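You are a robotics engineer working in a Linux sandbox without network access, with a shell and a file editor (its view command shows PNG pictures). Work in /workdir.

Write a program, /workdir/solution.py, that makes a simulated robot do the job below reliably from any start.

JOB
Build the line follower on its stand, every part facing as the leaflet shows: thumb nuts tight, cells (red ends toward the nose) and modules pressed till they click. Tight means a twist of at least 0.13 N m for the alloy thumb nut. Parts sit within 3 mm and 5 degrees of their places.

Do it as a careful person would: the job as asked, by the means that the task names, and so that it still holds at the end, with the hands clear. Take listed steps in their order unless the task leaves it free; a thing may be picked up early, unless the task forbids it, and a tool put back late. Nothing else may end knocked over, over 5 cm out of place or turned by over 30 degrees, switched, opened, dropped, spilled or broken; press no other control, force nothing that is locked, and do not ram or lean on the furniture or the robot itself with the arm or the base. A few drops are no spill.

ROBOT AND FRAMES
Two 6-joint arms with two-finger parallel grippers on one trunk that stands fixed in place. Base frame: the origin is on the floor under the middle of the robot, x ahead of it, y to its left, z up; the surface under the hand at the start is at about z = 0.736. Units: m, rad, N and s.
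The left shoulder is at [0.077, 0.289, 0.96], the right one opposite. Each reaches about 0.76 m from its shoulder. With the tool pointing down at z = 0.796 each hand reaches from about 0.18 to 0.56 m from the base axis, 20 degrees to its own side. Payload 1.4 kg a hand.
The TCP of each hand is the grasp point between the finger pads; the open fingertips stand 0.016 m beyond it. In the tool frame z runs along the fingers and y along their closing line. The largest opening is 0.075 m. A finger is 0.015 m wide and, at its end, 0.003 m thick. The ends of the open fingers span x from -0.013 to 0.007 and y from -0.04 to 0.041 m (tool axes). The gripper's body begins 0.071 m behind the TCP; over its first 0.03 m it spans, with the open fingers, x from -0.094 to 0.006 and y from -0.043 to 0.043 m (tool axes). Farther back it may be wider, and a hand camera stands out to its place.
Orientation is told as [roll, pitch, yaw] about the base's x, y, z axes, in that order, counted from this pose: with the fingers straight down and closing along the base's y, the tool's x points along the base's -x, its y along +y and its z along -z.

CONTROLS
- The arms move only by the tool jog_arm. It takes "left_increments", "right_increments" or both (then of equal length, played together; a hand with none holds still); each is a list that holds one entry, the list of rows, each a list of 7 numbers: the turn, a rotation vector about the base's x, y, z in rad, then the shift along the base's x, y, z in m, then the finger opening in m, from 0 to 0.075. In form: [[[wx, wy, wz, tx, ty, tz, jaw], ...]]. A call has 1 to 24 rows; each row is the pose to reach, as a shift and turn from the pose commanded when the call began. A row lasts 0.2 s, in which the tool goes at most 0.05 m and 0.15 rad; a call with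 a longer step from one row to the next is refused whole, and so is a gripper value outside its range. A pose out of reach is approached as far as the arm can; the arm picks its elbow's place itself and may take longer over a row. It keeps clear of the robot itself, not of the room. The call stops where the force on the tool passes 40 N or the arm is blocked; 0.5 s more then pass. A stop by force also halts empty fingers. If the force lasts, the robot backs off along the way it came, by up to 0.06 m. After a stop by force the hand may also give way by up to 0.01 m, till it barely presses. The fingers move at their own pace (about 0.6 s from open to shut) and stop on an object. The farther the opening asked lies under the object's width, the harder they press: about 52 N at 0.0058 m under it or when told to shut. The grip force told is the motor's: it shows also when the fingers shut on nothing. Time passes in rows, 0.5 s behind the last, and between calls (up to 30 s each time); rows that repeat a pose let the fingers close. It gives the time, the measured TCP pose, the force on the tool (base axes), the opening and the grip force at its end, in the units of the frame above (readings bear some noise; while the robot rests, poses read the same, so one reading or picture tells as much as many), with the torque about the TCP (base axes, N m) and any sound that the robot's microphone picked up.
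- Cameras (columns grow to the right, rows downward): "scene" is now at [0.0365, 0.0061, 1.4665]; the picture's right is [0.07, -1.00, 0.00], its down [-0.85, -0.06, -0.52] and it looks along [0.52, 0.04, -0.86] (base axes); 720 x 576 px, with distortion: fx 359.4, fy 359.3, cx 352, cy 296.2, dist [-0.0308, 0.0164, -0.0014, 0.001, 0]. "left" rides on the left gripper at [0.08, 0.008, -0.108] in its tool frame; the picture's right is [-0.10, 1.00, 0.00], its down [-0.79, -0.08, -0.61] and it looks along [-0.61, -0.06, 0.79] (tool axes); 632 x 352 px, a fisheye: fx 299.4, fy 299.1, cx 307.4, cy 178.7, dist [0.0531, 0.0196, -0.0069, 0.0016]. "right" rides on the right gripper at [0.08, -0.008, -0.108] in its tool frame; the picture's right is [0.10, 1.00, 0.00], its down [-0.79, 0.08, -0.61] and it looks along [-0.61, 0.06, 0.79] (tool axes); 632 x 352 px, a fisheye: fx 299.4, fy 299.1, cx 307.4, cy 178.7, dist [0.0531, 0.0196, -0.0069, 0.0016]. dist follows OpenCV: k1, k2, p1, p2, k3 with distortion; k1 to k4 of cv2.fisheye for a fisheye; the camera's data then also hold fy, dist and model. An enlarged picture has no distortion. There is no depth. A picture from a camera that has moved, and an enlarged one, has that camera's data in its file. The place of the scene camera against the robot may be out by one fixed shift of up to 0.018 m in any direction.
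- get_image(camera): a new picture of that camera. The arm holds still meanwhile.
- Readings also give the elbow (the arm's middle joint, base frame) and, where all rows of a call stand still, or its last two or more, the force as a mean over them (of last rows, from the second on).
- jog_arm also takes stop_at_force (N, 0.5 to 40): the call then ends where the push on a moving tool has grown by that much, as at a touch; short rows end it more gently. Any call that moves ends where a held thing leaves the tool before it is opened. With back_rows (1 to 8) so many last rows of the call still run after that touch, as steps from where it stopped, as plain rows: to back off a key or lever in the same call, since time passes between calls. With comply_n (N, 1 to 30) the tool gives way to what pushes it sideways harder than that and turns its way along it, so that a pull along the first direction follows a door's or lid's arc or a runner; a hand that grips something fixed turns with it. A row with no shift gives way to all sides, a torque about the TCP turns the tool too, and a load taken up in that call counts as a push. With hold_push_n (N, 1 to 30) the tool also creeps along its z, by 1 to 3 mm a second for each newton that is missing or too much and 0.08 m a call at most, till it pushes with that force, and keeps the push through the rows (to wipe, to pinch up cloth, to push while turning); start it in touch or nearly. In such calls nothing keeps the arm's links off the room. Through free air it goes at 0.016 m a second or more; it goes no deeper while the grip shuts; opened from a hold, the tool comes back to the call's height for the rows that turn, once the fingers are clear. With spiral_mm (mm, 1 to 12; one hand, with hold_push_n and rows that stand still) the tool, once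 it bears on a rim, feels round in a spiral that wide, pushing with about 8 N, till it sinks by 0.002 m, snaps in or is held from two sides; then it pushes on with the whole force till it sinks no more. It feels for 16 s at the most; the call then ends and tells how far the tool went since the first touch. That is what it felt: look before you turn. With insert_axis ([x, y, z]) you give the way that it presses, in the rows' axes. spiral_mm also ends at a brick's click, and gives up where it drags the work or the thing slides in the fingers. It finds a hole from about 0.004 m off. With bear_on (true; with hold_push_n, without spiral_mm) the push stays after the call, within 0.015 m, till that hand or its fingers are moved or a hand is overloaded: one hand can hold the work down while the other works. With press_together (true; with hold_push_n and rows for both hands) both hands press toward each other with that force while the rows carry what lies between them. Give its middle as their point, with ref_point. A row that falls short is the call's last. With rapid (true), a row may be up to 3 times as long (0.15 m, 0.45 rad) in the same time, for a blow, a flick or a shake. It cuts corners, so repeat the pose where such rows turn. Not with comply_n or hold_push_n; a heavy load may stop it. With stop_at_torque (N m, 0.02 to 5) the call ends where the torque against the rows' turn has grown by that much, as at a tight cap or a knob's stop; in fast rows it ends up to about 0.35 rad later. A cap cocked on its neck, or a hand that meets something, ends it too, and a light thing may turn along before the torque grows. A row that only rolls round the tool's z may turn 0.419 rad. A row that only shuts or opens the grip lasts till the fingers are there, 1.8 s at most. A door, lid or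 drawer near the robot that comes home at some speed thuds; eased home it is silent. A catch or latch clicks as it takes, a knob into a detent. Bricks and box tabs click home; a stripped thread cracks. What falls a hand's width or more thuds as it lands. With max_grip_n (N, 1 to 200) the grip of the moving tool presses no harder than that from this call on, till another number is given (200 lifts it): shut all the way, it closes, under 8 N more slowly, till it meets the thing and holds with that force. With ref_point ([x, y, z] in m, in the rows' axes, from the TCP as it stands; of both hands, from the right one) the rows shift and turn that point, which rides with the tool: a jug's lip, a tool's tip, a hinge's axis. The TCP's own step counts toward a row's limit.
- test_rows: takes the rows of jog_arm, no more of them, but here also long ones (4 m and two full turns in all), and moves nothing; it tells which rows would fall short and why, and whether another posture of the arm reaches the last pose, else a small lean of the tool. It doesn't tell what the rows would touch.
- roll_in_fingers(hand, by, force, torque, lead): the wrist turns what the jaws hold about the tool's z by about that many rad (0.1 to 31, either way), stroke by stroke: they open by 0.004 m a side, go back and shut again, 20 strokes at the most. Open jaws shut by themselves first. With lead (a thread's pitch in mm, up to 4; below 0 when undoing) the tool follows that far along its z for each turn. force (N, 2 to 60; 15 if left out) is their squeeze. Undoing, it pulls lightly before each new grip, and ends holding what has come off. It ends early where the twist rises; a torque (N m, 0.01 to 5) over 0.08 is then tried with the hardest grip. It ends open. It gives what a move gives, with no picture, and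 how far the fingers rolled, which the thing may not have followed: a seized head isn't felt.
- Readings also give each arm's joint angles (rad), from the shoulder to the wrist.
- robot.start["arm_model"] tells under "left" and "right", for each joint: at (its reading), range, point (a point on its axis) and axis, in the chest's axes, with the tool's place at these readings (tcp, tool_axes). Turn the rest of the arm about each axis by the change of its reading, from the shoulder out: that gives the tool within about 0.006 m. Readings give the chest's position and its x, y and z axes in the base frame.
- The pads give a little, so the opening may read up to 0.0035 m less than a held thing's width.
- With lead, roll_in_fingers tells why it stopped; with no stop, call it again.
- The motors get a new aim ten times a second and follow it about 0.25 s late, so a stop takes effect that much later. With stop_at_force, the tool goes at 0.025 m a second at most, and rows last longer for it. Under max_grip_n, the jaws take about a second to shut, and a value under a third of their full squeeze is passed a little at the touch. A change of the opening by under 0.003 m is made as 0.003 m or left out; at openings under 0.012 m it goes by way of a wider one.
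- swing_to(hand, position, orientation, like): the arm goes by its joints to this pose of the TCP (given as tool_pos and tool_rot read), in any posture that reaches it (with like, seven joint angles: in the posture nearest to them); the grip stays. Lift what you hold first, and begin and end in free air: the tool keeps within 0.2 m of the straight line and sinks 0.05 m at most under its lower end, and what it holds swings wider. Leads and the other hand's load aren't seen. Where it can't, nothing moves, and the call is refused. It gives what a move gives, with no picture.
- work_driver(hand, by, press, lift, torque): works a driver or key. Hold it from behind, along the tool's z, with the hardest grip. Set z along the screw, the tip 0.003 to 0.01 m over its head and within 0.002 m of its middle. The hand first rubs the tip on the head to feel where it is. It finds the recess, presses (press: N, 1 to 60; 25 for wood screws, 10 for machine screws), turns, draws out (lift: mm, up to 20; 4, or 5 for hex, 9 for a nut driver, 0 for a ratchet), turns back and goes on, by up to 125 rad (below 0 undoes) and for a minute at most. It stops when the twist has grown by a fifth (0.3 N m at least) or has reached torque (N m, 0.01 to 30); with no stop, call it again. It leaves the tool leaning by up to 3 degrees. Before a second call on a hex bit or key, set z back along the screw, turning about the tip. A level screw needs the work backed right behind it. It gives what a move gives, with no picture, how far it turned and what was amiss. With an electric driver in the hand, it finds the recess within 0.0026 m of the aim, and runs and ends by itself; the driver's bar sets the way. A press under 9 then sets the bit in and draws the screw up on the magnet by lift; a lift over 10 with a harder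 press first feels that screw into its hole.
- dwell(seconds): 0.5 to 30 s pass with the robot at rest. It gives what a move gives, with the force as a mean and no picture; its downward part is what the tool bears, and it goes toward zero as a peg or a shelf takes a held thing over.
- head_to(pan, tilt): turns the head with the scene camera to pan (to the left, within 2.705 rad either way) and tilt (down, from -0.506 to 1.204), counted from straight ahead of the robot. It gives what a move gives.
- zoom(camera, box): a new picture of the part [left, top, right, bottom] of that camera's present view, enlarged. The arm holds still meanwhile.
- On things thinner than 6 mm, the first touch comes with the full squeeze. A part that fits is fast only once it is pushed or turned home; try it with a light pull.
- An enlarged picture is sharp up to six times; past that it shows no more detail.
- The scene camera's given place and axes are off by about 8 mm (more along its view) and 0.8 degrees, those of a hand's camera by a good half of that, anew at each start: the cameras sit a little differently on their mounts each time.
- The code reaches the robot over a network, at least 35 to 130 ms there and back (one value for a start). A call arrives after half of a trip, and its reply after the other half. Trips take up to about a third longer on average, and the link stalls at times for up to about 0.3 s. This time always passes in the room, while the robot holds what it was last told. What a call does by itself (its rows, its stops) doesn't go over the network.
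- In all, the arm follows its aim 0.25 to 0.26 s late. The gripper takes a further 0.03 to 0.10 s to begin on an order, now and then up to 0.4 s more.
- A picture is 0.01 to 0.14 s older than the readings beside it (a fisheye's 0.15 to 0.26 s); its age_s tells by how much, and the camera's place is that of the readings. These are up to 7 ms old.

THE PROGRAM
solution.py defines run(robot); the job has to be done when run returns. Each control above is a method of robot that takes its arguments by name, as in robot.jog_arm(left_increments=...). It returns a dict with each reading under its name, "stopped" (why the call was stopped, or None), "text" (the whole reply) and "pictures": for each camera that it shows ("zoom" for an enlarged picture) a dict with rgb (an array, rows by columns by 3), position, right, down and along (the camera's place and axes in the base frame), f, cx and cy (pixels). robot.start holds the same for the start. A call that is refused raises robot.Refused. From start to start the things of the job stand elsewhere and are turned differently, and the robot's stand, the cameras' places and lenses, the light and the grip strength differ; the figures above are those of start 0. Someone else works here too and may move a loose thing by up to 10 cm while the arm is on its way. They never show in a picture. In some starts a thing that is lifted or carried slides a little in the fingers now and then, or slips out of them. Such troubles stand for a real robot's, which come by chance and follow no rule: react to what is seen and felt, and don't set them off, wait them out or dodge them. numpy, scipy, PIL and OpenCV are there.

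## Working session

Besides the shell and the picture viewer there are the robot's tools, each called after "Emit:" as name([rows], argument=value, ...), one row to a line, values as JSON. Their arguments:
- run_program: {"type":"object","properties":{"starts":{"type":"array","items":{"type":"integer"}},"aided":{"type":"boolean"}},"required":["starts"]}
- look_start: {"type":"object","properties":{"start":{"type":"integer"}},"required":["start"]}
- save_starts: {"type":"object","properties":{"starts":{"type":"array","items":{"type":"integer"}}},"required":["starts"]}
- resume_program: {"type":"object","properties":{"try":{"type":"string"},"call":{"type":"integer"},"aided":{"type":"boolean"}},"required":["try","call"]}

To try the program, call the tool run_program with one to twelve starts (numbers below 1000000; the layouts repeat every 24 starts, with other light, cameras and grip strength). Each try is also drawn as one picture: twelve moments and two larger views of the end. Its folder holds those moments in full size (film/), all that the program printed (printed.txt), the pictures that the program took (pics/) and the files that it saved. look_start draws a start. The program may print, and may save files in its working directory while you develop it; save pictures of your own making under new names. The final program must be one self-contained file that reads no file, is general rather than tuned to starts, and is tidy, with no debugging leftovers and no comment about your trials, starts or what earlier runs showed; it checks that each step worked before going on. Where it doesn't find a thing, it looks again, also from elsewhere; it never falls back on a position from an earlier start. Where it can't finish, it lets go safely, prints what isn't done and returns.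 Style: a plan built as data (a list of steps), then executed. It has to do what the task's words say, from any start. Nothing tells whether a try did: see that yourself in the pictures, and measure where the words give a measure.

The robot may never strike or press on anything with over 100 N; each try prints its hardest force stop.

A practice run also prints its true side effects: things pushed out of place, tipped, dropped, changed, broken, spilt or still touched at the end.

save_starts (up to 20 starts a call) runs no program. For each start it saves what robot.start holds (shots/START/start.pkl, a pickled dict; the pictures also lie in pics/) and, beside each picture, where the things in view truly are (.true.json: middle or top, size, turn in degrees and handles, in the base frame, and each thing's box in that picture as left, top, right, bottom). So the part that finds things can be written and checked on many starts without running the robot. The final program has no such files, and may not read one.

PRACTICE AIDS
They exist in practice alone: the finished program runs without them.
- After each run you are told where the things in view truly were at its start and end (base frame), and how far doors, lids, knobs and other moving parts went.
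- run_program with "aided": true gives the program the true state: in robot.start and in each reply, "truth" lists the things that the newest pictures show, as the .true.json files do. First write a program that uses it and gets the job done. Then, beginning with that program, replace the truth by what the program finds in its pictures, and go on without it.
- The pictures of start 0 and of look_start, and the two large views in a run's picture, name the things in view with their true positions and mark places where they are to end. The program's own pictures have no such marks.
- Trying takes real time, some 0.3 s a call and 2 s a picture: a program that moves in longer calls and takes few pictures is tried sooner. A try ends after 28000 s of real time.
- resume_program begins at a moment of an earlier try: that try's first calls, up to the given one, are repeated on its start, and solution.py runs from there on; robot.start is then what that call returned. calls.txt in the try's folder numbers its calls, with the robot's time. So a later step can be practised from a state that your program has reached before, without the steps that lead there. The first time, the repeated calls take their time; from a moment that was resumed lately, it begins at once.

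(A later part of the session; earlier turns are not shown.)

```bash
cd /workdir/dev; cat src/h_world.py src/j_grips.py src/k_handle.py
```

```text
# ----------------------------------------------------------------------------
# What is known of the bench, and getting about above it
# ----------------------------------------------------------------------------

FOLDED = np.array([0.3, -0.5, 0.2, 1.4, 0, 0])
STRAY_HEIGHT = 0.02


@dataclass(eq=False)
class Part:
    kind: str
    pose: np.ndarray
    fitted: bool = False
    on_rest: bool = False

    @property
    def solid(self):
        return SOLIDS[self.kind]

    @property
    def body(self):
        return self.solid, self.pose

    @property
    def middle(self):
        return apply(self.pose, self.solid.middle)


class Workshop:
    """The two hands and the parts that lie about or are fitted; a held part belongs to its hand."""

    def __init__(self, robot):
        self.robot = robot
        board, match = find_board(robot.zoom(camera="scene", box=[0, 0, 720, 576])["pictures"]["zoom"])
        say('board', match, '')  #D
        self.hands = [Hand(robot, name, board) for name in ("left", "right")]
        self.fixtures = [(BENCH, np.eye(4)), (CHASSIS, np.eye(4))]
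        self.room = [(WALLS, np.eye(4)), (PLINTH, inverse(board))]
        self.ground = Terrain(self.fixtures + self.room)
        self.parts = [Part(kind, pose, on_rest=True) for kind, pose in RESTS]
        self.lost = [Part(kind, None) for kind in LOOSE]
        globals()['SHOP'] = self  #D

    def landmarks(self, without=None):
        return self.fixtures + [part.body for part in self.parts if (part.fitted or part.on_rest) and part is not without]

    def clutter(self, without=None):
        return [part.body for part in self.parts if not (part.fitted or part.on_rest) and part is not without]

    def look(self, hand, point, width):
        """A view round a point, with its camera's pose corrected by the landmarks in it."""
        view = hand.view(point, width)
        before = hand.pose  #D
        fit = hand.orient(view, self.landmarks(), self.clutter() + self.room)
        say('  look', fit.match, int(fit.support), fmt(difference(hand.pose, before)))  #D
        if not hand.held: snap('look', view, self.landmarks(), self.clutter() + hand.bodies())  #D
        return view

    def terrain(self, without=None):
        return Terrain([part.body for part in self.parts if part is not without], self.ground)

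    def other(self, hand):
        return self.hands[hand is self.hands[0]]

    def folded(self, hand):
        return FOLDED * [hand.side, 1, 1, 1, 1, 1]

    def headroom(self, hand, q, terrain):
        """How far a hand, its load and its arm stay from everything, with margins fit for travel."""
        calibration, other = hand.calibration, self.other(hand)
        tool, spine = calibration.modelled(q), arm_spine(calibration, q)
        points = [opened(FINGERTIPS[::3], hand.jaw), opened(FINGER_ROOTS[::3], hand.jaw), HAND_BODY[::2]]
        if hand.held:
            points.append(apply(hand.hold, skin(hand.held.solid, 0.015)))
        points = apply(tool, np.vstack(points))
        theirs = np.vstack([arm_spine(other.calibration, other.q), apply(other.pose, [[0, 0, -0.02], [0.08, 0, -0.11]])])
        ours = np.concatenate([spine, points[..., ::12, :]], axis=-2)
        apart = np.linalg.norm(ours[..., None, :] - theirs, axis=-1).min((-1, -2)) - 0.11
        return np.minimum.reduce([terrain.clearance(points, 14), points[..., 2].min(-1) - STRAY_HEIGHT, apart,
                                  terrain.clearance(spine, ARM_RADIUS + 10) - ARM_RADIUS * MM])

    def way_up(self, hand, q, terrain):
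        """Joint angles, from these straight up until the hand is above its surroundings."""
        pose = hand.calibration.pose(q)
        path = np.array([q] + [hand.joints(shift(z=0.015 * k) @ pose) for k in range(1, 7)])
        possible = np.all((path > JOINT_LOW - [0, 0, 0.1, 0, 0, 0]) & (path < JOINT_HIGH), axis=1)
        path = path[:1 + np.cumprod(possible[1:]).sum()]
        return list(path[:1 + np.argmax(np.minimum(self.headroom(hand, path, terrain), 0.008) - 1e-4 * np.arange(len(path)))])

    def route(self, hand, start, end, terrain):
        """The shortest clear one of many arched ways between two postures, as a function of the share gone."""
        random = np.random.default_rng(0)
        lift = np.linalg.lstsq(jacobian((start + end) / 2, forward((start + end) / 2)[:3, 3])[3:, :4], UP, rcond=0.05)[0]
        bulges = [np.r_[lift * height, 0, 0] for height in np.arange(0, 0.2, 0.02)]
        bulges += [(self.folded(hand) - (start + end) / 2) * random.random() * [0, 1, 1, 1, 1, 0]
                   + random.normal(0, 0.15, 6) for _ in range(200)]

        def way(bulge, shares):
            arch = np.sqrt(np.sin(np.pi * np.clip(shares, 0, 1))) * np.minimum(1, 8 * np.minimum(shares, 1 - shares))
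            return start + np.outer(shares, end - start) + np.outer(arch, bulge)

        first, last = (self.headroom(hand, q, terrain) for q in (start, end))
        for bulge in sorted(bulges, key=norm):
            q = way(bulge, np.linspace(0, 1, 41))
            at = forward(q)[:, :3, 3]
            needed = np.minimum.reduce([first + 0.2 * np.linalg.norm(at - at[0], axis=1), np.full(len(q), 0.02),
                                        last + 0.2 * np.linalg.norm(at - at[-1], axis=1)]) - 0.003
            allowed = (np.all(q > np.minimum.reduce([JOINT_LOW, start, end]) - 1e-6)
                       and np.all(q < np.maximum.reduce([JOINT_HIGH, start, end]) + 1e-6))
            if allowed and np.all(self.headroom(hand, q, terrain) > needed):
                return partial(way, bulge)
        raise Trouble(f"the {hand.hand} hand finds no clear way")

    def travel(self, hand, q):
        """Take a hand to a posture: up out of any nook, over, and down into the new one."""
        other = self.other(hand)
        if norm(other.q - self.folded(other)) > 0.3 and norm(q - self.folded(hand)) > 0.3:
            self.travel(other, self.folded(other))
        terrain = self.terrain()
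        near = difference(hand.calibration.pose(q), hand.pose)
        if norm(near[3:5]) < 0.004 and norm(near[:3]) < 0.06:
            path = hand.line(hand.calibration.pose(q), 0.012)
        else:
            up, down = self.way_up(hand, hand.q, terrain), self.way_up(hand, q, terrain)[::-1]
            way = self.route(hand, up[-1], down[0], terrain)
            shares = np.linspace(0, 1, 101)
            poses = forward(way(shares))
            steps = np.linalg.norm(difference(poses[1:], poses[:-1]).reshape(-1, 2, 3), axis=2) / [0.3, 0.06]
            gone = np.r_[0, np.cumsum(steps.max(1) + 1e-6)]
            eased = (1 - np.cos(np.linspace(0, np.pi, int(1.3 * gone[-1]) + 4)[1:])) / 2
            path = [*up[1:], *way(np.interp(eased * gone[-1], gone, shares)), *down[len(down) == 1:]]
        reply = hand.follow(path, rapid=True)
        say('  travel', hand.hand, len(path), 'to', hand.pose[:3, 3] / MM, 'miss', fmt(difference(hand.pose, hand.calibration.pose(q))), reply['stopped'])  #D
        if reply["stopped"]:
            raise Trouble(f"the {hand.hand} hand was stopped on its way: {reply['stopped']}")

    def viewpoint(self, point, distance, hands, slant=0.0, shun=()):
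        """A hand and a posture whose camera looks down on a point, from another side than the shunned places."""
        turns = np.array([rot_z(azimuth) @ rot_x(np.pi - tilt) @ rot_z(roll) @ rot_x(-0.42)
                          for azimuth in np.arange(12) * np.pi / 6 for tilt in np.radians([8, 20, 32, 44])
                          for roll in np.arange(12) * np.pi / 6])
        sights = turns @ rot_x(0.42)[:, 2]
        cameras = frame(turns, point - distance * sights)
        terrain, choices = self.terrain(), []
        for hand in hands:
            q = hand.calibration.rough_joints(cameras @ inverse(hand.mount))
            cost = 3 * np.abs(np.arccos(-sights[:, 2]) - slant) + 0.15 * np.abs(q - hand.q).max(1) + strain(q)
            for place in shun:
                cost += 2 * np.exp(-np.sum((sights - unit(point - place)) ** 2, axis=1) / 0.4 ** 2)
            margin = 0.015 + 3 * np.sqrt(hand.calibration.doubt(hand.q)[5, 5])
            good = np.flatnonzero(strain(q) < 1)
            good = good[self.headroom(hand, q[good], terrain) > min(margin, 0.06)]
            choices += [(cost[k], hand, q[k]) for k in good]
        if not choices:
            raise Trouble("no camera can be brought to look there")
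        return min(choices, key=lambda choice: choice[0])[1:]
# ----------------------------------------------------------------------------
# Ways to grip the parts, and journeys from where they lie to where they belong
# ----------------------------------------------------------------------------


@dataclass(frozen=True)
class Pinch:
    """Two opposite faces of a part (mm): where they lie along an axis, and, in the other two axes,
    the rectangle that the pads can bear on and the places for the fingertips, each with a cost."""
    axis: int
    faces: tuple
    patch: tuple
    anchors: tuple


def board_pinches(width, length):
    def anchors(half):
        return (0, 9.3, 0), (-0.4 * half, 9.3, 0.4), (0.4 * half, 9.3, 0.4)
    return [Pinch(0, (-width / 2, width / 2), (-length / 2, length / 2, 8.5, 10.1), anchors(min(length, 28) / 2)),
            Pinch(1, (-length / 2, length / 2), (-width / 2, width / 2, 8.5, 10.1), anchors(width / 2))]


PINCHES = {
    "line sensor": board_pinches(16, 24), "buzzer": board_pinches(16, 16), "driver": board_pinches(20, 28),
    "controller": [board_pinches(18, 45)[0], Pinch(1, (-23.5, 22.5), (-4, 4, 8.5, 11), ((0, 9.7, 1),))],
    "range sensor": [Pinch(1, (-22.5, 22.5), (3.1, 4.7, 10.1, 30.9), ((3.9, 16, 0), (3.9, 20.5, 0), (3.9, 25, 0.3))),
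                     Pinch(0, (-8.2, 4.7), (7, 19, 15, 26), ((11, 20.5, 1.5),)),
                     Pinch(0, (-8.2, 4.7), (-19, -7, 15, 26), ((-11, 20.5, 1.5),))],
    "thumb nut": [Pinch(0, (-8.9, 8.9), (0, 0, 3, 12), ((0, 7.5, 0), (0, 5, 0.1), (0, 10, 0.1)))],
    "cell": [Pinch(1, (-9, 9), (-25, 25, 0, 0), ((0, 0, 0),))],
    "drive unit": [Pinch(0, (-12.3, 12.3), (-50, -2, 0, 0), ((-36, 0, 0),)),
                   Pinch(0, (-30, 30), (-64.5, -58.5, 0, 0), ((-61.5, 0, 0),)),
                   Pinch(1, (-65.5, -57.5), (-10, 10, 15, 28), ((0, 22, 0),))],
    "clamp bar": [Pinch(0, (-9, 9), (-42, 42, 0, 6), ((0, 3, 0), *[(y, 3, abs(y) / 60) for y in (-28, -20, 20, 28)]))],
    "deck": [Pinch(1, (-29, 29), (-74, 74, 0, 3), ((0, 1.5, 0), (-20, 1.5, 0.6), (20, 1.5, 0.6)))],
}
ROOMS = ((8 * MM, 0.0), (5 * MM, 0.3), (2.5 * MM, 1.2))
STOP_COST = 4.0


@dataclass
class Grips:
    """Poses of the tool in a part's frame."""
    poses: np.ndarray
    widths: np.ndarray
    costs: np.ndarray


def pierces(solid, points):
    """Whether any of some points (..., n, 3) is inside a solid."""
    return np.any([np.any(np.all(points @ solid.planes[a:b, :3].T < solid.planes[a:b, 3], axis=-1), axis=-1)
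                   for a, b in zip(solid.plane_at, solid.plane_at[1:])], axis=0)


def socket_grips():
    """The fingertips stand on the deck and close on its two rear sockets; so the hand may lean, and reaches farther."""
    poses = [frame(rot_x(lean * DEG) @ rot_z(np.pi / 2) @ TOOL_DOWN) for lean in range(0, 46, 5)]
    soles = [min(apply(pose, FINGERTIPS), key=lambda point: point[2]) * [0, 1, 1] for pose in poses]
    return [(shift(*(np.array([13.5, 0, 2.5]) * MM - sole)) @ pose, 48.7 * MM, 3.5) for pose, sole in zip(poses, soles)]


@cache
def grips_of(kind):
    poses, widths, costs = [], [], []
    for pinch in PINCHES[kind]:
        closing, flat = np.eye(3)[pinch.axis], np.delete(np.eye(3), pinch.axis, 0)
        middle, width = closing * np.mean(pinch.faces) * MM, np.ptp(pinch.faces) * MM
        u0, u1, v0, v1 = pinch.patch
        patch = np.mgrid[u0:u1 + 0.1:0.5, v0:v1 + 0.1:0.5].reshape(2, -1).T * MM @ flat + middle
        for angle, side, (u, v, cost) in itertools.product(np.arange(36) * 10 * DEG, SIDES, pinch.anchors):
            along = -np.array([np.sin(angle), np.cos(angle)]) @ flat
            R = np.c_[np.cross(side * closing, along), side * closing, along]
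            least = np.inf
            for past in (0, 2, 4.5, 8):
                pose = frame(R, np.array([u, v]) * MM @ flat + middle - R @ [-MM, 0, (15.5 - past) * MM])
                x, _, z = apply(inverse(pose), patch).T / MM
                on_pad = (z < 14.3) & (z > -8) & (x < 5.5) & (x > -5.3 + 0.82 * (z - 14.7))
                length = np.sqrt(12 * (x[on_pad].var() + z[on_pad].var())) if on_pad.any() else 0
                deep = 15.5 - z[on_pad].min() if on_pad.any() else 0
                total = cost + 7 / max(length, 0.1) + 3 / max(deep, 0.1)
                if length > 4 and deep > 3 and total < least - 0.05:
                    least = total
                    poses, widths, costs = poses + [pose], widths + [width], costs + [total]
    poses, widths, costs = np.array(poses), np.array(widths), np.array(costs)
    fingers = opened(np.vstack([FINGERTIPS, FINGER_ROOTS]), widths + 0.002)
    free = ~(pierces(SOLIDS[kind], apply(poses, fingers)) | pierces(SOLIDS[kind], apply(poses, HAND_BODY + 0.004 * UP)))
    found = list(zip(poses[free], widths[free], costs[free])) + (socket_grips() if kind == "deck" else [])
    return Grips(*map(np.array, zip(*found)))


def holds(hand, kind, pose, grips, terrain, leeway=0.0):
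    """For each likeness of a pose (rows) and each grip (columns): what it costs to hold the part there
    (infinite where it cannot be done), and how far the fingers may open."""
    tools = (pose @ SYMMETRIES[kind])[:, None] @ grips.poses
    costs, openings = np.full(tools.shape[:2], np.inf), np.zeros(tools.shape[:2])
    at = np.array(np.nonzero((tools[..., 2, 2] < -0.45) & (np.abs(tools[..., 2, 1]) < 0.62)))
    at = at[:, terrain.clearance(apply(tools[tuple(at)], HAND_BODY[-32:]), 7) > 0.004 - 3 * leeway]
    q = hand.calibration.rough_joints(tools[tuple(at)] + np.multiply.outer([0, 0.03], shift(z=1) - np.eye(4))[:, None])
    effort = strain(q, 50 * leeway).max(0)
    at, q, effort = at[:, effort < 1], q[0, effort < 1], effort[effort < 1]
    if not len(q):
        return costs, openings
    tool, width = tools[tuple(at)], grips.widths[at[1]]
    body = terrain.clearance(apply(tool, HAND_BODY), 7) - 0.004 + 3 * leeway
    body = np.minimum(body, terrain.clearance(arm_spine(hand.calibration, q), ARM_RADIUS + 5) - ARM_RADIUS * MM + 10 * leeway)
    cost = (3 * effort ** 2 + (np.arccos(-tool[:, 2, 2]) / 0.8) ** 2 + 3 * tool[:, 2, 1] ** 2
            + np.where(body > 0, np.clip(1 - body / 0.01, 0, 1), np.inf))
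    tips = terrain.clearance(apply(tool, opened(FINGERTIPS, width + 0.001)))
    for room, price in ROOMS[::-1]:
        opening = np.minimum(width + 2 * room, OPEN)
        tips = np.minimum(tips, terrain.clearance(apply(tool, opened(FINGERTIPS, opening)), 0 if leeway else 1))
        roots = terrain.clearance(apply(tool, opened(FINGER_ROOTS, opening)), 2 if leeway else 3)
        total = cost + price + np.where(np.minimum(tips, roots - MM) > 0.4 * MM - leeway, np.clip(1 - tips / 0.002, 0, 2), np.inf)
        better = total < costs[tuple(at)]
        costs[tuple(at[:, better])], openings[tuple(at[:, better])] = total[better], opening[better]
    return costs, openings


def free_places(kind, terrain):
    """A few places before the chassis where a part can be put down, with level ground and room round them."""
    radius = int(np.max(np.linalg.norm(SOLIDS[kind].corners - SOLIDS[kind].middle, axis=1)) / MM) + 8
    cells = np.mgrid[-0.3:0.31:0.01, -0.31:-0.04:0.01, 0:0.005:0.01].reshape(3, -1).T
    level = np.where(over_board(cells), 0, TABLE)
    to_edge = np.abs(cells[:, 1] - BOARD_LOW[1]) / MM
    cost = np.where((to_edge > radius) & (terrain.height(cells, radius) < level + MM), 0.0, np.inf)
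    for reach, price in ((25, 1.0), (50, 0.5)):
        cost += price * np.clip((terrain.height(cells, radius + reach) - level) / 0.02, 0, 1.5)
    places = []
    for x in (0.02, 0.17, -0.15):
        best = np.argmin(cost + np.linalg.norm(cells - [x, -0.19, 0], axis=1) / 0.08)
        if np.isfinite(cost[best]):
            places.append(cells[best])
            cost[np.linalg.norm(cells - cells[best], axis=1) < 0.06] = np.inf
    return places


class Journey:
    """The cheapest way to bring a part to its goal, with as many stops on the bench for a new grip as it takes."""

    def __init__(self, shop, part, goal):
        self.hands, self.part, self.terrain = shop.hands, part, shop.terrain(part)
        self.grips, self.stops, self.remaining = grips_of(part.kind), [goal], np.zeros(1)
        self.onward = {hand: self.costs(hand, goal).min(0) + self.grips.costs for hand in self.hands}

    def costs(self, hand, pose):
        return holds(hand, self.part.kind, pose, self.grips, self.terrain)[0]

    def chart(self):
        """Work out what the rest of the journey costs from each way of lying at each free place."""
        kind = self.part.kind
        for place in free_places(kind, self.terrain):
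            for R, firm in stances(kind):
                same = sum(norm(R @ S[:3, :3] @ R.T @ UP - UP) < 0.01 for S in SYMMETRIES[kind])
                self.stops += [lying(kind, rot_z(yaw) @ R, place, self.terrain)
                               for yaw in np.arange(0, 2 * np.pi / same - 0.01, 30 * DEG) if firm]
        tables = {hand: np.array([self.costs(hand, stop).min(0) for stop in self.stops]) for hand in self.hands}
        self.remaining = np.r_[0, np.full(len(self.stops) - 1, np.inf)]
        for _ in range(4):
            self.remaining[1:] = STOP_COST + np.min([(tables[hand][1:] + self.onward[hand]).min(1) for hand in self.hands], 0)
            self.onward = {hand: (tables[hand] + self.remaining[:, None]).min(0) + self.grips.costs for hand in self.hands}
        self.remaining = np.minimum(self.remaining, 10 * STOP_COST)

    def best_start(self):
        """The cost of the journey from where the part lies, and the hand, grip, width and opening to begin with."""
        choices = []
        for hand in self.hands:
            costs, openings = holds(hand, self.part.kind, self.part.pose, self.grips, self.terrain)
            likeness, k = np.unravel_index(np.argmin(costs + self.onward[hand]), costs.shape)
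            choices.append((costs[likeness, k] + self.onward[hand][k], hand,
                            SYMMETRIES[self.part.kind][likeness] @ self.grips.poses[k], self.grips.widths[k],
                            openings[likeness, k]))
        return min(choices, key=lambda choice: choice[0])

    def start(self):
        if self.best_start()[0] > STOP_COST + 3 and len(self.stops) == 1:
            self.chart()
        cost, *start = self.best_start()
        if not np.isfinite(cost):
            raise Trouble(f"there is no way to grip the {self.part.kind}")
        say('start', self.part.kind, cost, start[0].hand, 'width', start[2] / MM, start[3] / MM, 'along', (self.part.pose @ start[1])[:3, 2], 'tip', apply(start[1], np.array([0, 0, .016])) / MM, len(self.stops))  #D
        return start

    def next_stop(self, hand, aside=False):
        """Where the hand takes the part as it holds it now: the pose, whether it is the goal, and how far to open."""
        grip, best = Grips(inverse(hand.hold)[None], np.array([hand.width]), np.zeros(1)), (np.inf,)
        for k in np.argsort(self.remaining)[int(aside):]:
            if self.remaining[k] >= best[0]:
                break
            costs, openings = holds(hand, self.part.kind, self.stops[k], grip, self.terrain, 1.5 * MM)
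            likeness = np.argmin(costs)
            if costs.min() + self.remaining[k] < best[0]:
                best = (costs.min() + self.remaining[k], self.stops[k] @ SYMMETRIES[self.part.kind][likeness], k == 0,
                        openings[likeness, 0])
        if len(best) == 1 and len(self.stops) == 1:
            self.chart()
            return self.next_stop(hand, aside)
        if len(best) == 1:
            raise Trouble(f"there is no place to put the {self.part.kind} down")
        say('stop', best[0], best[2], apply(best[1], self.part.solid.middle) / MM, 'tilt', np.degrees(np.arccos(np.clip(best[1][2, 2], -1, 1))), 'along', (best[1] @ inverse(hand.hold))[:3, 2], best[3] / MM)  #D
        return best[1:]
# ----------------------------------------------------------------------------
# Picking up and putting down
# ----------------------------------------------------------------------------

SQUEEZE = 0.008
HOVER = 0.03


def backed(tool, distance):
    """A pose of the tool, drawn back in the plane of its fingers and as steeply as may be."""
    closing = tool[:3, 1]
    return shift(*(distance * unit(UP - closing * closing[2]))) @ tool


def nearest_likeness(kind, pose, reference):
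    """Of the poses in which a part looks the same, the one that is turned least from another."""
    likenesses = pose @ SYMMETRIES[kind]
    return likenesses[np.argmax(np.sum(likenesses[:, :3, :3] * reference[:3, :3], axis=(1, 2)))]


def see_held(shop, hand, view):
    """Find how a part sits in the fingers; it may have slid or turned between the pads."""
    tool, solid = view.pose @ inverse(hand.mount), hand.held.solid
    others = shop.landmarks() + shop.clutter() + [(gripper(hand.gap), tool)]
    axes, pivot = np.kron(np.eye(2), tool[:3, :3]), apply(tool, np.array([0, 0, 0.012]))

    def fitted(expected, start, spread, reaches):
        prior = axes @ stiffness(np.array([1, 3 * spread, 1]) * DEG, np.array([1.5 * spread, 0.5, 0.4 * spread]) * MM) @ axes.T
        fit = fit_edges([view], [(solid, expected)], others, pivot, 4 * prior, reaches, start @ inverse(expected), 4)
        return fit, fit.motion @ expected

    fit, pose = fitted(tool @ hand.first_hold, tool @ hand.hold, 1, (16, 8, 4, 3))
    if fit.match < min(0.6, hand.match - 0.1):
        guesses = []
        for angle in np.array([0, -10, 10, -22, 22, -36, 36]) * DEG:
            turned = turn_about(rot(tool[:3, 1] * angle), pivot) @ tool @ hand.hold
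            for score, turn in search_shift(view, [(solid, turned)], others, 0.1 * view.f):
                guesses.append((score * (1 - 0.4 * abs(angle)), shift(*(apply(turn, pivot) - pivot)) @ turned))
        starts = [guess for _, guess in sorted(guesses, key=lambda guess: -guess[0])[:3]]
        ray = unit(pivot - view.pose[:3, 3])
        starts = [shift(*(depth * MM * ray)) @ start for start in starts for depth in (0, 7, -7)]
        slid = max([(fit, pose)] + [fitted(start, start, 5, (14, 7, 4, 3)) for start in starts], key=lambda item: item[0].worth)
        say('  slide search', fit.match, fit.worth, slid[0].match, slid[0].worth, fmt(axes.T @ twist_of(slid[1] @ inverse(pose), pivot)))  #D
        if slid[0].match > fit.match + 0.1:
            fit, pose = slid
            hand.first_hold = inverse(tool) @ pose
    say('  held', fit.match, fmt(axes.T @ twist_of(pose @ inverse(tool @ hand.hold), pivot)))  #D
    hand.hold, hand.match = inverse(tool) @ pose, fit.match
    snap('held', view, shop.landmarks() + hand.bodies(tool), shop.clutter())  #D
    if fit.match < 0.3:
        raise Trouble(f"the {hand.held.kind} does not show in the fingers")


def inspect(shop, hand, width=0.0):
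    """Look at a held part and at what is round it."""
    solid = hand.held.solid
    width = max(width, 0.13, norm(solid.high - solid.low) + 0.03)
    see_held(shop, hand, shop.look(hand, apply(hand.load, solid.middle), width))


def close_on(shop, hand, part, grip, width):
    """From above a part, bring the fingers round it and shut them."""
    tool = part.pose @ grip
    hand.approach(tool)
    say('  at grip', fmt(difference(hand.pose, tool)))  #D
    hand.settle(tool, apply(tool, np.array([0, 0, 0.014])), np.diag(1 / np.r_[[min(0.03, 0.5 * MM / width)] * 3, MM, MM, 0.8 * MM]))
    miss = inverse(hand.pose) @ tool
    say('  settled', fmt(difference(hand.pose, tool)), hand.force)  #D
    if norm(miss[:3, 3]) > 0.004:
        raise Trouble(f"the fingers do not get round the {part.kind}")
    hand.grip(max(width - SQUEEZE, 0))
    say('  gripped', hand.gap / MM, 'of', width / MM, hand.reply[hand.hand + '_grasp_force'])  #D
    if not width - 0.0042 < hand.gap < width + 0.001:
        raise Trouble(f"the fingers have missed the {part.kind}")
    in_plane = difference(inverse(hand.pose) @ tool, np.eye(4)) * [0, 1, 0, 1, 0, 1]
    hand.hold = hand.first_hold = moved(np.eye(4), in_plane) @ inverse(grip)
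    hand.held, hand.width, hand.weight, hand.match = part, width, WEIGHTS.get(part.kind, 0.0), 1.0
    part.on_rest = False
    shop.parts.remove(part)


def pick_up(shop, journey):
    """Take the part of a journey from where it lies; gives the hand that holds it."""
    part = journey.part
    for _ in range(3):
        hand, grip, width, opening = journey.start()
        expected, hand.jaw = part.pose, opening
        shop.travel(hand, hand.joints(backed(expected @ grip, HOVER)))
        check_on(shop, hand, part)
        part.pose = nearest_likeness(part.kind, part.pose, expected)
        change = difference(part.pose @ grip, expected @ grip)
        say('  found off by', fmt(change))  #D
        if norm(change[3:]) < 0.005 and norm(change[:3]) < 9 * DEG:
            close_on(shop, hand, part, grip, width)
            hand.follow(hand.line(backed(hand.pose, HOVER), 0.011))
            inspect(shop, hand)
            return hand
    raise Trouble(f"the {part.kind} is never where it was seen")


def let_go(shop, hand, opening):
    """Open the fingers, so that the part belongs to the bench again."""
    part = hand.give_up()
    shop.parts.append(part)
    hand.grip(opening)
    return part


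def withdraw(hand):
    hand.follow(hand.line(backed(hand.pose, 0.024), 0.009))


def put_down(shop, hand, pose, opening):
    kind, terrain = hand.held.kind, shop.terrain()
    shop.travel(hand, hand.joints(shift(z=0.02) @ pose @ inverse(hand.hold)))
    inspect(shop, hand, 0.3)
    tool = pose @ inverse(hand.hold)
    fingers = apply(tool, opened(FINGERTIPS, [hand.width, opening]).reshape(-1, 3))
    tool = shift(z=max(0.0, -terrain.clearance(fingers))) @ tool
    hand.approach(tool)
    say('  put down', fmt(difference(hand.load, pose)), hand.force)  #D
    part = let_go(shop, hand, opening)
    part.pose = lying(kind, pose[:3, :3], part.middle, terrain)
    withdraw(hand)
```

```bash
cd /workdir/dev; cat src/c_kit.py src/g_room.py; cat z2.py z3.py harness.py u6.py ed.py
```

```text
# ----------------------------------------------------------------------------
# The kit (mm). The board's frame has its origin under the middle of the chassis,
# x toward the tail, y away from the robot and z up from the board's top.
# ----------------------------------------------------------------------------

BOARD_LOW, BOARD_HIGH = np.array([-428.5, -129.8]) * MM, np.array([430.7, 359.2]) * MM
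TABLE = -12 * MM
PLATE = 24
DECK_TOP = 57
SOCKET_BASE = 2.5
SOCKETS = {"line sensor": (11, 18), "range sensor": (11, 24), "buzzer": (11, 13),
           "driver": (15.2, 20), "controller": (15.2, 38)}
SIDES = (-1, 1)


def over_board(points):
    return np.all((points[..., :2] > BOARD_LOW) & (points[..., :2] < BOARD_HIGH), axis=-1)


def socket(kind, x, y, z):
    spacing, length = SOCKETS[kind]
    rows = [block(x + side * spacing / 2, y, 2.54, length, z, z + SOCKET_BASE, "black") for side in SIDES]
    return rows + [block(x, y, spacing - 3.7, 0.7 * length, z, z + 6, "black")]


def stud(x, low, high):
    return [rod("z", x, 0, 2.5, low, high - 0.8, "steel", sides=12),
            rod("z", x, 0, 2.5, high - 0.8, high, "white", sides=12, taper=0.68)]


def chassis():
    z = PLATE
    pieces = [block(-98, 0, 72, 92, z - 4, z, "grey"), block(16, 0, 156, 72, z - 4, z, "grey"),
              block(114, 0, 40, 119.6, z - 4, z, "grey"), *socket("range sensor", -78.1, 0, z), *stud(114, z, 66)]
    for x in (-48, 72):
        pieces += [rod("z", x, 0, 6.55, z, 54, "brass", sides=6, phase=np.pi / 6), *stud(x, 54, 68)]
    for side in SIDES:
        y = 17.5 * side
        pieces += [*socket("line sensor", -114.1, 29 * side, z),
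                   block(-22.6, y, 2.9, 15.8, z, z + 16.9, "red"), block(46.6, y, 2.9, 15.8, z, z + 16.9, "black"),
                   block(12, y, 50, 8, z, z + 1.9, "black"),
                   block(-32.3, y + 0.8, 8, 1.85, z, z + 0.2, "pink"), block(-32.3, y + 0.8, 1.85, 8, z, z + 0.2, "pink"),
                   block(114, 6.35 * side, 33.8, 2.4, z, z + 12.3, "grey"),
                   block(114, 60.9 * side, 33.8, 1.9, z, z + 7.5, "grey")]
        for other in SIDES:
            pieces += [block(x, y + 11.1 * other, 5.8, 2.8, z, z + 11.9, "black") for x in (-12, 36)]
            pieces += [block(114 + 15 * other, 34 * side, 3.9, 43.9, z, z + 14.3, "grey"),
                       block(114 + 11.25 * other, 4.3 * side, 3.3, 6.3, z, z + 30.8, "grey")]
    return pieces


def leaflet():
    foot = np.array([157.5, 5.3])
    up, back = np.array([0.497, 0.868]) * 283, np.array([0.868, -0.497]) * 2
    return prism("x", [foot, foot + back, foot + back + up, foot + up], -209.2, 211, "white")


def bench():
    """The board with all that is fixed to it."""
    middle, size = (BOARD_LOW + BOARD_HIGH) / 2 / MM, (BOARD_HIGH - BOARD_LOW) / MM
    pieces = [block(*middle, *size, -12, 0, "wood"), block(0, 7, 1260, 785, -40, -12, "table", edges=False),
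              leaflet(), block(1, -114, 120, 16, 0, 0.3, "white"),
              block(-72, 0, 76, 80, 0, PLATE - 4, "cream"), block(98, 0, 64, 80, 0, PLATE - 4, "cream")]
    for side in SIDES:
        pieces += [block(x, 39.8 * side, 17.4, 6.4, 0, 27.8, "cream") for x in (-52.9, 84.7)]
        pieces.append(block(-394, -20 + 22 * side, 32, 7.8, 0, 12, "wood"))
        pieces += [block(x + 15.7 * side, 24.8, 6.6, 43, 0, 26.7, "cream") for x in (-317.1, -217.1)]
        pieces += [block(x, -70 + 11.1 * side, 6, 2.8, 0, 6.2, "cream") for x in (-338.5, -298.5, -228.5, -188.5)]
    return pieces + [block(x, 24.8, 31, 43, 0, 20, "cream") for x in (-317.1, -217.1)]


def drive_unit():
    """Its origin is on the axis at the motor's inner end; the wheel lies toward -y."""
    return [rod("y", 0, 0, 12.3, -4.5, 0, "black"), rod("y", 0, 0, 12.3, -30.4, -4.5, "white"),
            rod("y", 0, 0, 12.3, -50.6, -30.4, "yellow"), rod("y", 0, 0, 2, -57.5, -50.6, "steel", sides=8, edges=False),
            rod("y", 0, 0, 30.05, -61.5, -57.5, "black", sides=36, taper=0.962),
            rod("y", 0, 0, 30.05, -61.5, -65.5, "black", sides=36, taper=0.962),
            rod("y", 0, 0, 25, -65.52, -57.48, "yellow", sides=36)]


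def clamp_bar():
    return [block(0, 0, 18, 84, 0, 6, "red"), rod("z", 0, 0, 3.3, -0.02, 6.02, "maroon", sides=16)]


def thumb_nut():
    return [rod("z", 0, 0, 8.75, 3, 12, "steel"), rod("z", 0, 0, 5.55, 0, 3, "steel"),
            rod("z", 0, 0, 2.75, -0.02, 12.02, "bore", sides=16)]


def cell():
    return [rod("x", 0, 0, 9, -24, 32.5, "green"), rod("x", 0, 0, 9, -31.5, -24, "red"),
            rod("x", 0, 0, 3.15, -33, -31.5, "steel", sides=12)]


def deck():
    return [block(0, 0, 148, 58, 0, 3, "white"),
            *[rod("z", 60 * side, 0, 3.2, -0.02, 3.02, "bore", sides=16) for side in SIDES],
            *socket("buzzer", -31, 0, 3), *socket("driver", -2, 0, 3), *socket("controller", 29, 0, 3),
            prism("z", [(-71.2, -20.8), (-62, -26.8), (-62, -14.8)], 3, 3.05, "red"),
            block(-55.5, -20.8, 13, 4.8, 3, 3.05, "red")]


def module(kind, width, length, colour):
    """A circuit board, 8.5 to 10.1 mm high, on two socket strips."""
    spacing, strip = SOCKETS[kind]
    return [block(0, 0, width, length, 8.5, 10.1, colour),
            *[block(side * spacing / 2, 0, 2.54, strip, 0, 8.5, "black") for side in SIDES]]


def line_sensor():
    return [*module("line sensor", 16, 24, "purple"), block(0, 0, 7, 9, 10.1, 14.1, "black"),
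            *[block(0, 8.6 * side, 5, 2, 10.1, 11.3, "white") for side in SIDES]]


def controller():
    return [*module("controller", 18, 45, "blue"), block(0, 3.1, 8.6, 8.6, 10.1, 11.1, "black"),
            block(0, 14.4, 4, 3, 10.1, 12.1, "white"), block(0, -19.5, 8, 8, 10.1, 13.6, "steel")]


def driver():
    return [*module("driver", 20, 28, "red"), block(0, -4, 8, 7, 10.1, 11.2, "black"),
            block(0, 9.1, 16, 7, 10.1, 18, "green")]


def buzzer():
    return [*module("buzzer", 16, 16, "orange"), rod("z", 0, 0, 6, 10.1, 18.1, "black"),
            rod("z", 0, 0, 1, 18.1, 18.2, "white", sides=8)]


def range_sensor():
    return [*module("range sensor", 16, 28, "teal"), block(3.9, 0, 1.6, 45, 10.1, 30.9, "teal"),
            *[rod("x", 13 * side, 20.5, 8, -8.2, 3.1, "steel") for side in SIDES]]


SOLIDS = {"drive unit": Solid(drive_unit()), "clamp bar": Solid(clamp_bar()), "thumb nut": Solid(thumb_nut()),
          "cell": Solid(cell()), "deck": Solid(deck()), "buzzer": Solid(buzzer()), "driver": Solid(driver()),
          "controller": Solid(controller()), "range sensor": Solid(range_sensor()), "line sensor": Solid(line_sensor())}
BENCH, CHASSIS = Solid(bench()), Solid(chassis())

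# The parts that wait on rests of the bench, and where the rests hold them.
RESTS = [("drive unit", shift(-0.2171, 0.0504, 0.0325)), ("drive unit", shift(-0.3171, 0.0504, 0.0325)),
         ("clamp bar", shift(-0.394, -0.020, 0.012)), ("deck", shift(0.2712, 0.065, 0.012))]


LOOSE = ["cell"] * 2 + ["thumb nut"] * 3 + ["line sensor"] * 2 + ["buzzer", "driver", "controller", "range sensor"]
WEIGHTS = {"drive unit": 0.7, "cell": 0.45, "deck": 0.35}


def spins(axis, count):
    return frame(rot_axis(axis, np.arange(count) * 2 * np.pi / count))


# The motions that leave a part looking and working the same.
SYMMETRIES = {kind: spins(2, 1) for kind in SOLIDS} | {
    "thumb nut": spins(2, 24), "cell": spins(0, 36), "drive unit": spins(1, 36),
    "line sensor": spins(2, 2), "buzzer": spins(2, 2),
    "clamp bar": np.vstack([spins(2, 2), spins(2, 2) @ frame(rot_y(np.pi), (0, 0, 0.006))])}


@cache
def stances(kind):
    """The turns in which a part can lie on a flat top, each with whether it lies there firmly."""
    solid = SOLIDS[kind]
    masses = [ConvexHull(piece.corners).volume for piece in solid.pieces]
    corners = solid.corners - np.average([piece.corners.mean(0) for piece in solid.pieces], axis=0, weights=masses)
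    around = rot_z(np.arange(24) * np.pi / 12)
    slack = (0.12 if len(SYMMETRIES[kind]) > 4 else 0.01) * MM
    downs, found = [], []
    for down in sorted(ConvexHull(corners).equations[:, :3], key=lambda down: np.max(corners @ down)):
        R = rot_between(down, -UP)
        heights = [-np.min(corners @ R.T @ (around @ rot_x(tip)[2]).T, axis=0).max() for tip in np.arange(21) * DEG]
        known = any(np.max(SYMMETRIES[kind][:, :3, :3] @ other @ down) > np.cos(9 * DEG) for other in downs)
        if not known and min(heights[:9]) > heights[0] - slack:
            downs.append(down)
            found.append((R, min(heights) > heights[0] - slack))
    return found


# Sections of a finger: z, the span of x, and the span of y outward from the pad (tool axes).
FINGER = [(16, -4.5, 3, 0.5, 2.3), (14.7, -6, 6.2, -0.05, 2.75), (-12, -28, 6.2, 0.45, 7.55),
          (-26.3, -40, 6.4, 1.5, 13.35), (-47.7, -62.7, 6.6, 2.8, 22.1), (-53.8, -86, 6.6, 3.75, 24.8),
          (-62.8, -93.6, 6.6, 5, 24.6)]


def gripper(opening):
    """The fingers and the body of a hand; only the front of the fingers has edges to be fitted."""
    def ring(side, z, x0, x1, y0, y1):
        return [(x, side * (y + opening / MM / 2), z) for x, y in ((x0, y0), (x1, y0), (x1, y1), (x0, y1))]
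    return Solid([Piece(np.array(ring(side, *a) + ring(side, *b)) * MM, "finger", edges=b[0] > -50)
                  for side in SIDES for a, b in zip(FINGER, FINGER[1:])]
                 + [block(-45, 0, 96, 96, -100, -58, "finger", edges=False),
                    block(-44, 0, 62, 62, -200, -100, "finger", edges=False)])


# ----------------------------------------------------------------------------
# Keeping clear: a map of heights, and the bulk of a hand and its arm
# ----------------------------------------------------------------------------

WALLS = Solid([block(0, 440, 1400, 120, -12, 1200, "white", edges=False),
               *[block(660 * side, 0, 100, 1200, -12, 1200, "white", edges=False) for side in SIDES]])
PLINTH = Solid([block(-100, 0, 500, 920, 0, 895, "black", edges=False)])


class Terrain:
    """The heights of bodies on a grid of one millimetre."""

    CORNER, CELLS = np.array([-0.7, -0.6]), np.array([1400, 1050])

    def __init__(self, bodies, ground=None):
        heights = np.full(self.CELLS, TABLE, np.float32) if ground is None else ground.widened(0).copy()
        for solid, pose in bodies:
            cells = (apply(pose, solid.corners)[:, :2] - self.CORNER) / MM
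            normals = solid.planes[:, :3] @ pose[:3, :3].T + [0, 0, 1e-9]
            offsets = solid.planes[:, 3] + normals @ pose[:3, 3] + 0.3 * MM * np.hypot(*normals.T[:2])
            for k in range(len(solid.pieces)):
                own = cells[solid.corner_at[k]:solid.corner_at[k + 1]]
                low, high = (np.clip(end, 0, self.CELLS).astype(int) for end in (own.min(0), own.max(0) + 2))
                x, y = np.ogrid[low[0]:high[0], low[1]:high[1]]
                x, y, top, bottom = x * MM + self.CORNER[0], y * MM + self.CORNER[1], np.inf, -np.inf
                for face in range(solid.plane_at[k], solid.plane_at[k + 1]):
                    level = (offsets[face] - normals[face, 0] * x - normals[face, 1] * y) / normals[face, 2]
                    if normals[face, 2] > 0:
                        top = np.minimum(top, level)
                    else:
                        bottom = np.maximum(bottom, level)
                patch = heights[low[0]:high[0], low[1]:high[1]]
                patch[:] = np.maximum(patch, np.where(top >= bottom, top, TABLE))
        self.maps = {0: heights}

    def widened(self, spread):
        """The map with every body grown sideways by so many millimetres."""
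        if spread not in self.maps:
            shape = cv2.MORPH_ELLIPSE if 1 < spread < 8 else cv2.MORPH_RECT
            self.maps[spread] = cv2.dilate(self.maps[0], cv2.getStructuringElement(shape, (2 * spread + 1,) * 2))
        return self.maps[spread]

    def height(self, points, spread=0):
        x, y = (np.clip((points[..., k] - self.CORNER[k]) / MM + 0.5, 0, self.CELLS[k] - 1).astype(int) for k in (0, 1))
        return self.widened(spread)[x, y]

    def clearance(self, points, spread=0):
        """How far the lowest of some points (..., n, 3) stays above the map."""
        return np.min(points[..., 2] - self.height(points, spread), axis=-1)


def finger_points(levels, across):
    """Points on the inner and the outer face of both fingers when they are shut."""
    sections = np.array(FINGER[::-1])
    points = []
    for z in levels:
        x0, x1, y0, y1 = (np.interp(z, sections[:, 0], sections[:, k]) for k in range(1, 5))
        points += [(x, side * max(y, 0.01), z) for x in np.linspace(x0, x1, across) for y in (y0, y1) for side in SIDES]
    return np.array(points) * MM


def skin(solid, spacing):
    """Points spread over the corners and the long edges of a solid's pieces."""
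    points = []
    for piece in solid.pieces:
        first, second = np.split(piece.corners, 2)
        for start, end in ((first, second), (first, np.roll(first, 1, 0)), (second, np.roll(second, 1, 0))):
            count = int(np.linalg.norm(end - start, axis=1).max() / spacing) + 2
            points.append(np.linspace(start, end, count).reshape(-1, 3))
    points = np.vstack(points)
    spread = points[np.unique(np.round(points / (0.7 * spacing)), axis=0, return_index=True)[1]]
    return np.vstack([solid.corners[ConvexHull(solid.corners).vertices], spread])


FINGERTIPS = finger_points((16, 14.7, 10.5, 6, 1, -5), 4)
FINGER_ROOTS = finger_points((-12, -20, -28, -38, -48, -56, -63), 5)
HAND_BODY = MM * np.array([(x, y, z) for x in np.linspace(-90, 6, 7) for y in np.linspace(-46, 46, 7) for z in (-69, -100)
                           if x in (-90, 6) or abs(y) == 46 or z == -69]
                          + [(x, y, z) for x, z in ((40, -100), (68, -103), (88, -94), (106, -118), (88, -140))
                             for y in (-24, -8, 8, 24)])
ARM_RADIUS = 40


def opened(points, opening):
    """Points of the fingers at one opening, or at each of several."""
    return points + np.multiply.outer(np.asarray(opening) / 2, np.sign(points) * [0, 1, 0])


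def arm_spine(calibration, q):
    """The middles of balls that fill an arm from its elbow to its hand's motor."""
    frames = calibration.foot @ link_frames(q + calibration.values[6:12])
    joints = frames[..., :3, 3]
    forearm = [apply(frames[..., 2, :, :], np.array([x, 0, 0.06])) for x in np.linspace(0, 0.245, 6)]
    hand = [apply(frames[..., 5, :, :], np.array([x, 0, 0])) for x in (0, 0.035)]
    return np.stack([joints[..., 2, :], *forearm, (joints[..., 3, :] + joints[..., 4, :]) / 2, *hand], axis=-2)


def strain(q, leeway=0.0):
    """How near joint angles come to their ends and the elbow to being straight: 0 is easy, 1 too much."""
    room = np.minimum(q - JOINT_LOW, JOINT_HIGH - q) - 0.06 + leeway * np.array([0.8, 0.8, 2, 0.8, 0.8, 0.8])
    return np.clip(1 - room / np.array([0.1, 0.1, 0.35, 0.15, 0.3, 0.12]), 0, 1).max(-1)
def truth_report(shop, true, kinds=None):
    o = []
    for t in REC.truth:
        k = KINDS[t['name']]
        c = apply(inverse(true), np.array(t['centre'])) / MM
        if (kinds is None or k in kinds) and abs(c[0]) < 150 and abs(c[1]) < 80: o.append(f"{k[:5]} {np.round(c, 1)} y{t['yaw'] - np.degrees(np.arctan2(true[1, 0], true[0, 0])):.0f} t{t.get('tilt')}")
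    say('TRUTH', *o)
def do_steps(shop, steps, tries=3):
    for i in steps:
        step = PLAN[i]; t0 = REC.t; c0 = REC.calls
        for attempt in range(tries):
            say('=== STEP', i, step.name)
            try:
                carry_out(shop, step); break
            except Trouble as trouble:
                say('TROUBLE', i, trouble, show=True)
                recover(shop)
        else: return False
        if shop.true is not None: truth_report(shop, shop.true, [step.kind, 'chassis'])
        say('done', i, round(REC.t - t0), 's', REC.calls - c0, 'calls')
        checkpoint(f'after{i}', shop)
    return True
def begin(robot):
    if BLOB: return restore(BLOB)
    true = true_board(robot.start['truth']) if any(t['name'] == 'clamp bar' for t in robot.start.get('truth', [])) and any(t['name'] == 'upper deck' for t in robot.start['truth']) else None
    shop = get_ready(robot); shop.true = true
    say('PARTS', *[f'{p.kind[:4]} {np.round(p.middle / MM)}' for p in shop.parts[4:]])
    checkpoint('ready', shop)
    return shop
def experiment(robot):
    do_steps(begin(robot), range(3, 7), 1)

# ---- dev harness ----
import pickle, time, traceback, base64, zlib
np.set_printoptions(precision=2, suppress=True, linewidth=200)
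KINDS = {'drive unit': 'drive unit', 'clamp bar': 'clamp bar', 'upper deck': 'deck', 'lithium cell': 'cell', 'line sensor': 'line sensor',
         'alloy thumb nut': 'thumb nut', 'controller board': 'controller', 'driver module': 'driver', 'buzzer module': 'buzzer', 'range sensor': 'range sensor', 'robot chassis': 'chassis', 'robot board': 'chassis'}
class Rec:
    def __init__(s, robot):
        s.robot = robot; s.start = robot.start; s.Refused = robot.Refused; s.log = []; s.truth = robot.start.get('truth', []); s.calls = 0; s.npic = 0; s.t = 0; s.add('start', {}, robot.start)
    def add(s, n, k, r):
        e = {a: b for a, b in r.items() if a != 'pictures'}
        e['pictures'] = {c: {a: b for a, b in p.items() if a != 'rgb'} for c, p in r.get('pictures', {}).items()}
        s.log.append((n, k, e, time.time())); s.t = r.get('time', s.t)
        if r.get('truth'): s.truth = r['truth']
    def __getattr__(s, n):
        if n.startswith('__'): raise AttributeError(n)
        def f(**k):
            r = getattr(s.robot, n)(**k); s.calls += 1; s.add(n, k, r)
            return r
        return f
LOG = open('log.txt', 'w'); SHOTS = []
def say(*a, show=False):
    line = ' '.join(str(np.round(x, 2)) if isinstance(x, (float, np.ndarray, np.floating)) else str(x) for x in a)
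    LOG.write(f'[{REC.calls} {REC.t:.0f}s] ' + line + '\n'); LOG.flush()
    if show: print(line)
def fmt(d): return np.r_[d[:3] / DEG, d[3:] / MM]
def true_board(truth):
    dk = [x for x in truth if x['name'] == 'upper deck'][0]; bar = [x for x in truth if x['name'] == 'clamp bar'][0]
    a = np.array(dk['centre']); v = a - bar['centre']; R = rot_z(np.arctan2(v[1], v[0]) - np.radians(7.28)); return frame(R, a - R @ [.2712, .065, .0165])
def snap(tag, view, bodies, others=()):
    with open('snaps.pkl', 'ab') as f: f.write(dumps((REC.calls, tag, view.pose, list(bodies), list(others))))
def keep(hand, reply):
    p = dict(reply['pictures']['zoom']); p['rgb'] = cv2.imencode('.jpg', np.ascontiguousarray(p['rgb'][:, :, ::-1]), [1, 96, cv2.IMWRITE_JPEG_SAMPLING_FACTOR, cv2.IMWRITE_JPEG_SAMPLING_FACTOR_444])[1]
    open(f'v{REC.calls:04d}.pkl', 'wb').write(dumps((SHOP, hand, p)))
def dumps(state):
    import io
    class P(pickle.Pickler):
        def persistent_id(s, o):
            if o is REC: return 'robot'
            if isinstance(o, Terrain): return 'terrain'
            if isinstance(o, Solid):
                for k, v in dict(SOLIDS, CHASSIS=CHASSIS, BENCH=BENCH, WALLS=WALLS, PLINTH=PLINTH).items():
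                    if o is v: return k
                return float(2 * (abs(o.corners[0, 1]) - FINGER[0][3] * MM))
    f = io.BytesIO(); P(f).dump(state); return f.getvalue()
def loads(f):
    class U(pickle.Unpickler):
        def persistent_load(s, k): return gripper(k) if isinstance(k, float) else globals().get('REC') if k == 'robot' else None if k == 'terrain' else SOLIDS.get(k) or globals()[k]
        def find_class(s, m, n): return globals()[n] if n in globals() and isinstance(globals()[n], type) and not m.startswith('numpy') else super().find_class(m, n)
    return U(f).load()
def checkpoint(name, state): open(f'cp_{REC.calls:04d}_{name}.pkl', 'wb').write(dumps(state))
def restore(blob):
    import io
    shop = loads(io.BytesIO(zlib.decompress(base64.b64decode(blob)))); shop.ground = Terrain(shop.fixtures + shop.room); globals()['SHOP'] = shop
    return shop
def run(robot):
    global REC
    REC = Rec(robot); REC.calls = FIRST_CALL
    import sys, types
    me = sys.modules.setdefault(__name__, types.ModuleType(__name__))
    for k, v in list(globals().items()):
        if isinstance(v, type) and not hasattr(me, k): setattr(me, k, v)
    t0 = time.time()
    try: experiment(REC)
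    except Exception: print(traceback.format_exc()[-1200:]); LOG.write(traceback.format_exc())
    print('calls', REC.calls, 'sim', round(REC.t), 'real', round(time.time() - t0))
    pickle.dump(REC.log, open('log.pkl', 'wb')); LOG.close()
from u4 import *
# chart tests with the poses found in the surveys
import r1
KINDS = {'drive unit': 'drive unit', 'clamp bar': 'clamp bar', 'upper deck': 'deck', 'lithium cell': 'cell', 'line sensor': 'line sensor',
         'alloy thumb nut': 'thumb nut', 'controller board': 'controller', 'driver module': 'driver', 'buzzer module': 'buzzer', 'range sensor': 'range sensor'}
def populate(w,s):
    B=board(s);byaw=np.arctan2(B[1,0],B[0,0])
    for t in r1.truth(s):
        k=KINDS.get(t['name'])
        if k not in LOOSE: continue
        c=apply(inverse(B),np.array(t['centre']));tilt=t.get('tilt',0)
        if k=='cell': R=np.eye(3)
        else: R=min(stances(k),key=lambda st:abs(np.degrees(np.arccos(np.clip(st[0][2,2],-1,1)))-tilt))[0]
        w.parts.append(Part(k,lying(k,rot_z(t['yaw']*DEG-byaw)@R,c,w.ground)))
def simulate(w,part,g):
    J=Journey(w,part,g);o=''
    for n in range(5):
        try:
            H,grip,width,opening=J.start();c=J.best_start()[0]
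            H.hold,H.width=inverse(grip),width
            pose,last,_=J.next_stop(H)
        except Trouble as e: return o+'!!'
        o+=('%.0f'%c if n==0 else '')+H.hand[0].upper();part.pose=pose
        if last: break
    return o
if __name__=='__main__':
  for s in map(int,sys.argv[1:]):
    w=fake(s);populate(w,s);o=[];t0=time.time()
    for k,g in GOALS:
        ps=[p for p in w.parts if p.kind==k and not p.fitted]
        if not ps: w.parts.append(Part(k,g,True));o.append('-');continue
        part=min(ps,key=lambda p:Journey(w,p,g).best_start()[0])
        tilt=np.degrees(np.arccos(np.clip(part.pose[2,2],-1,1)))
        o.append(k[:3]+(f'({tilt:.0f})' if tilt>5 else '')+simulate(w,part,g));part.pose=g;part.fitted=True
    print(s,*o,'%.0fs'%(time.time()-t0))
def sub(f,*pairs):
    p='/workdir/dev/'+(f if '/' in f or f.startswith(('harness','z')) else 'src/'+f);s=open(p).read()
    for a,b in zip(pairs[::2],pairs[1::2]):
        assert s.count(a)==1,(f,s.count(a),a[:70]);s=s.replace(a,b)
    open(p,'w').write(s)
def block(f,a,b,new):
    p='/workdir/dev/src/'+f;s=open(p).read();i=s.index(a);k=s.index(b,i) if b else len(s)
    open(p,'w').write(s[:i]+new+s[k:])
```

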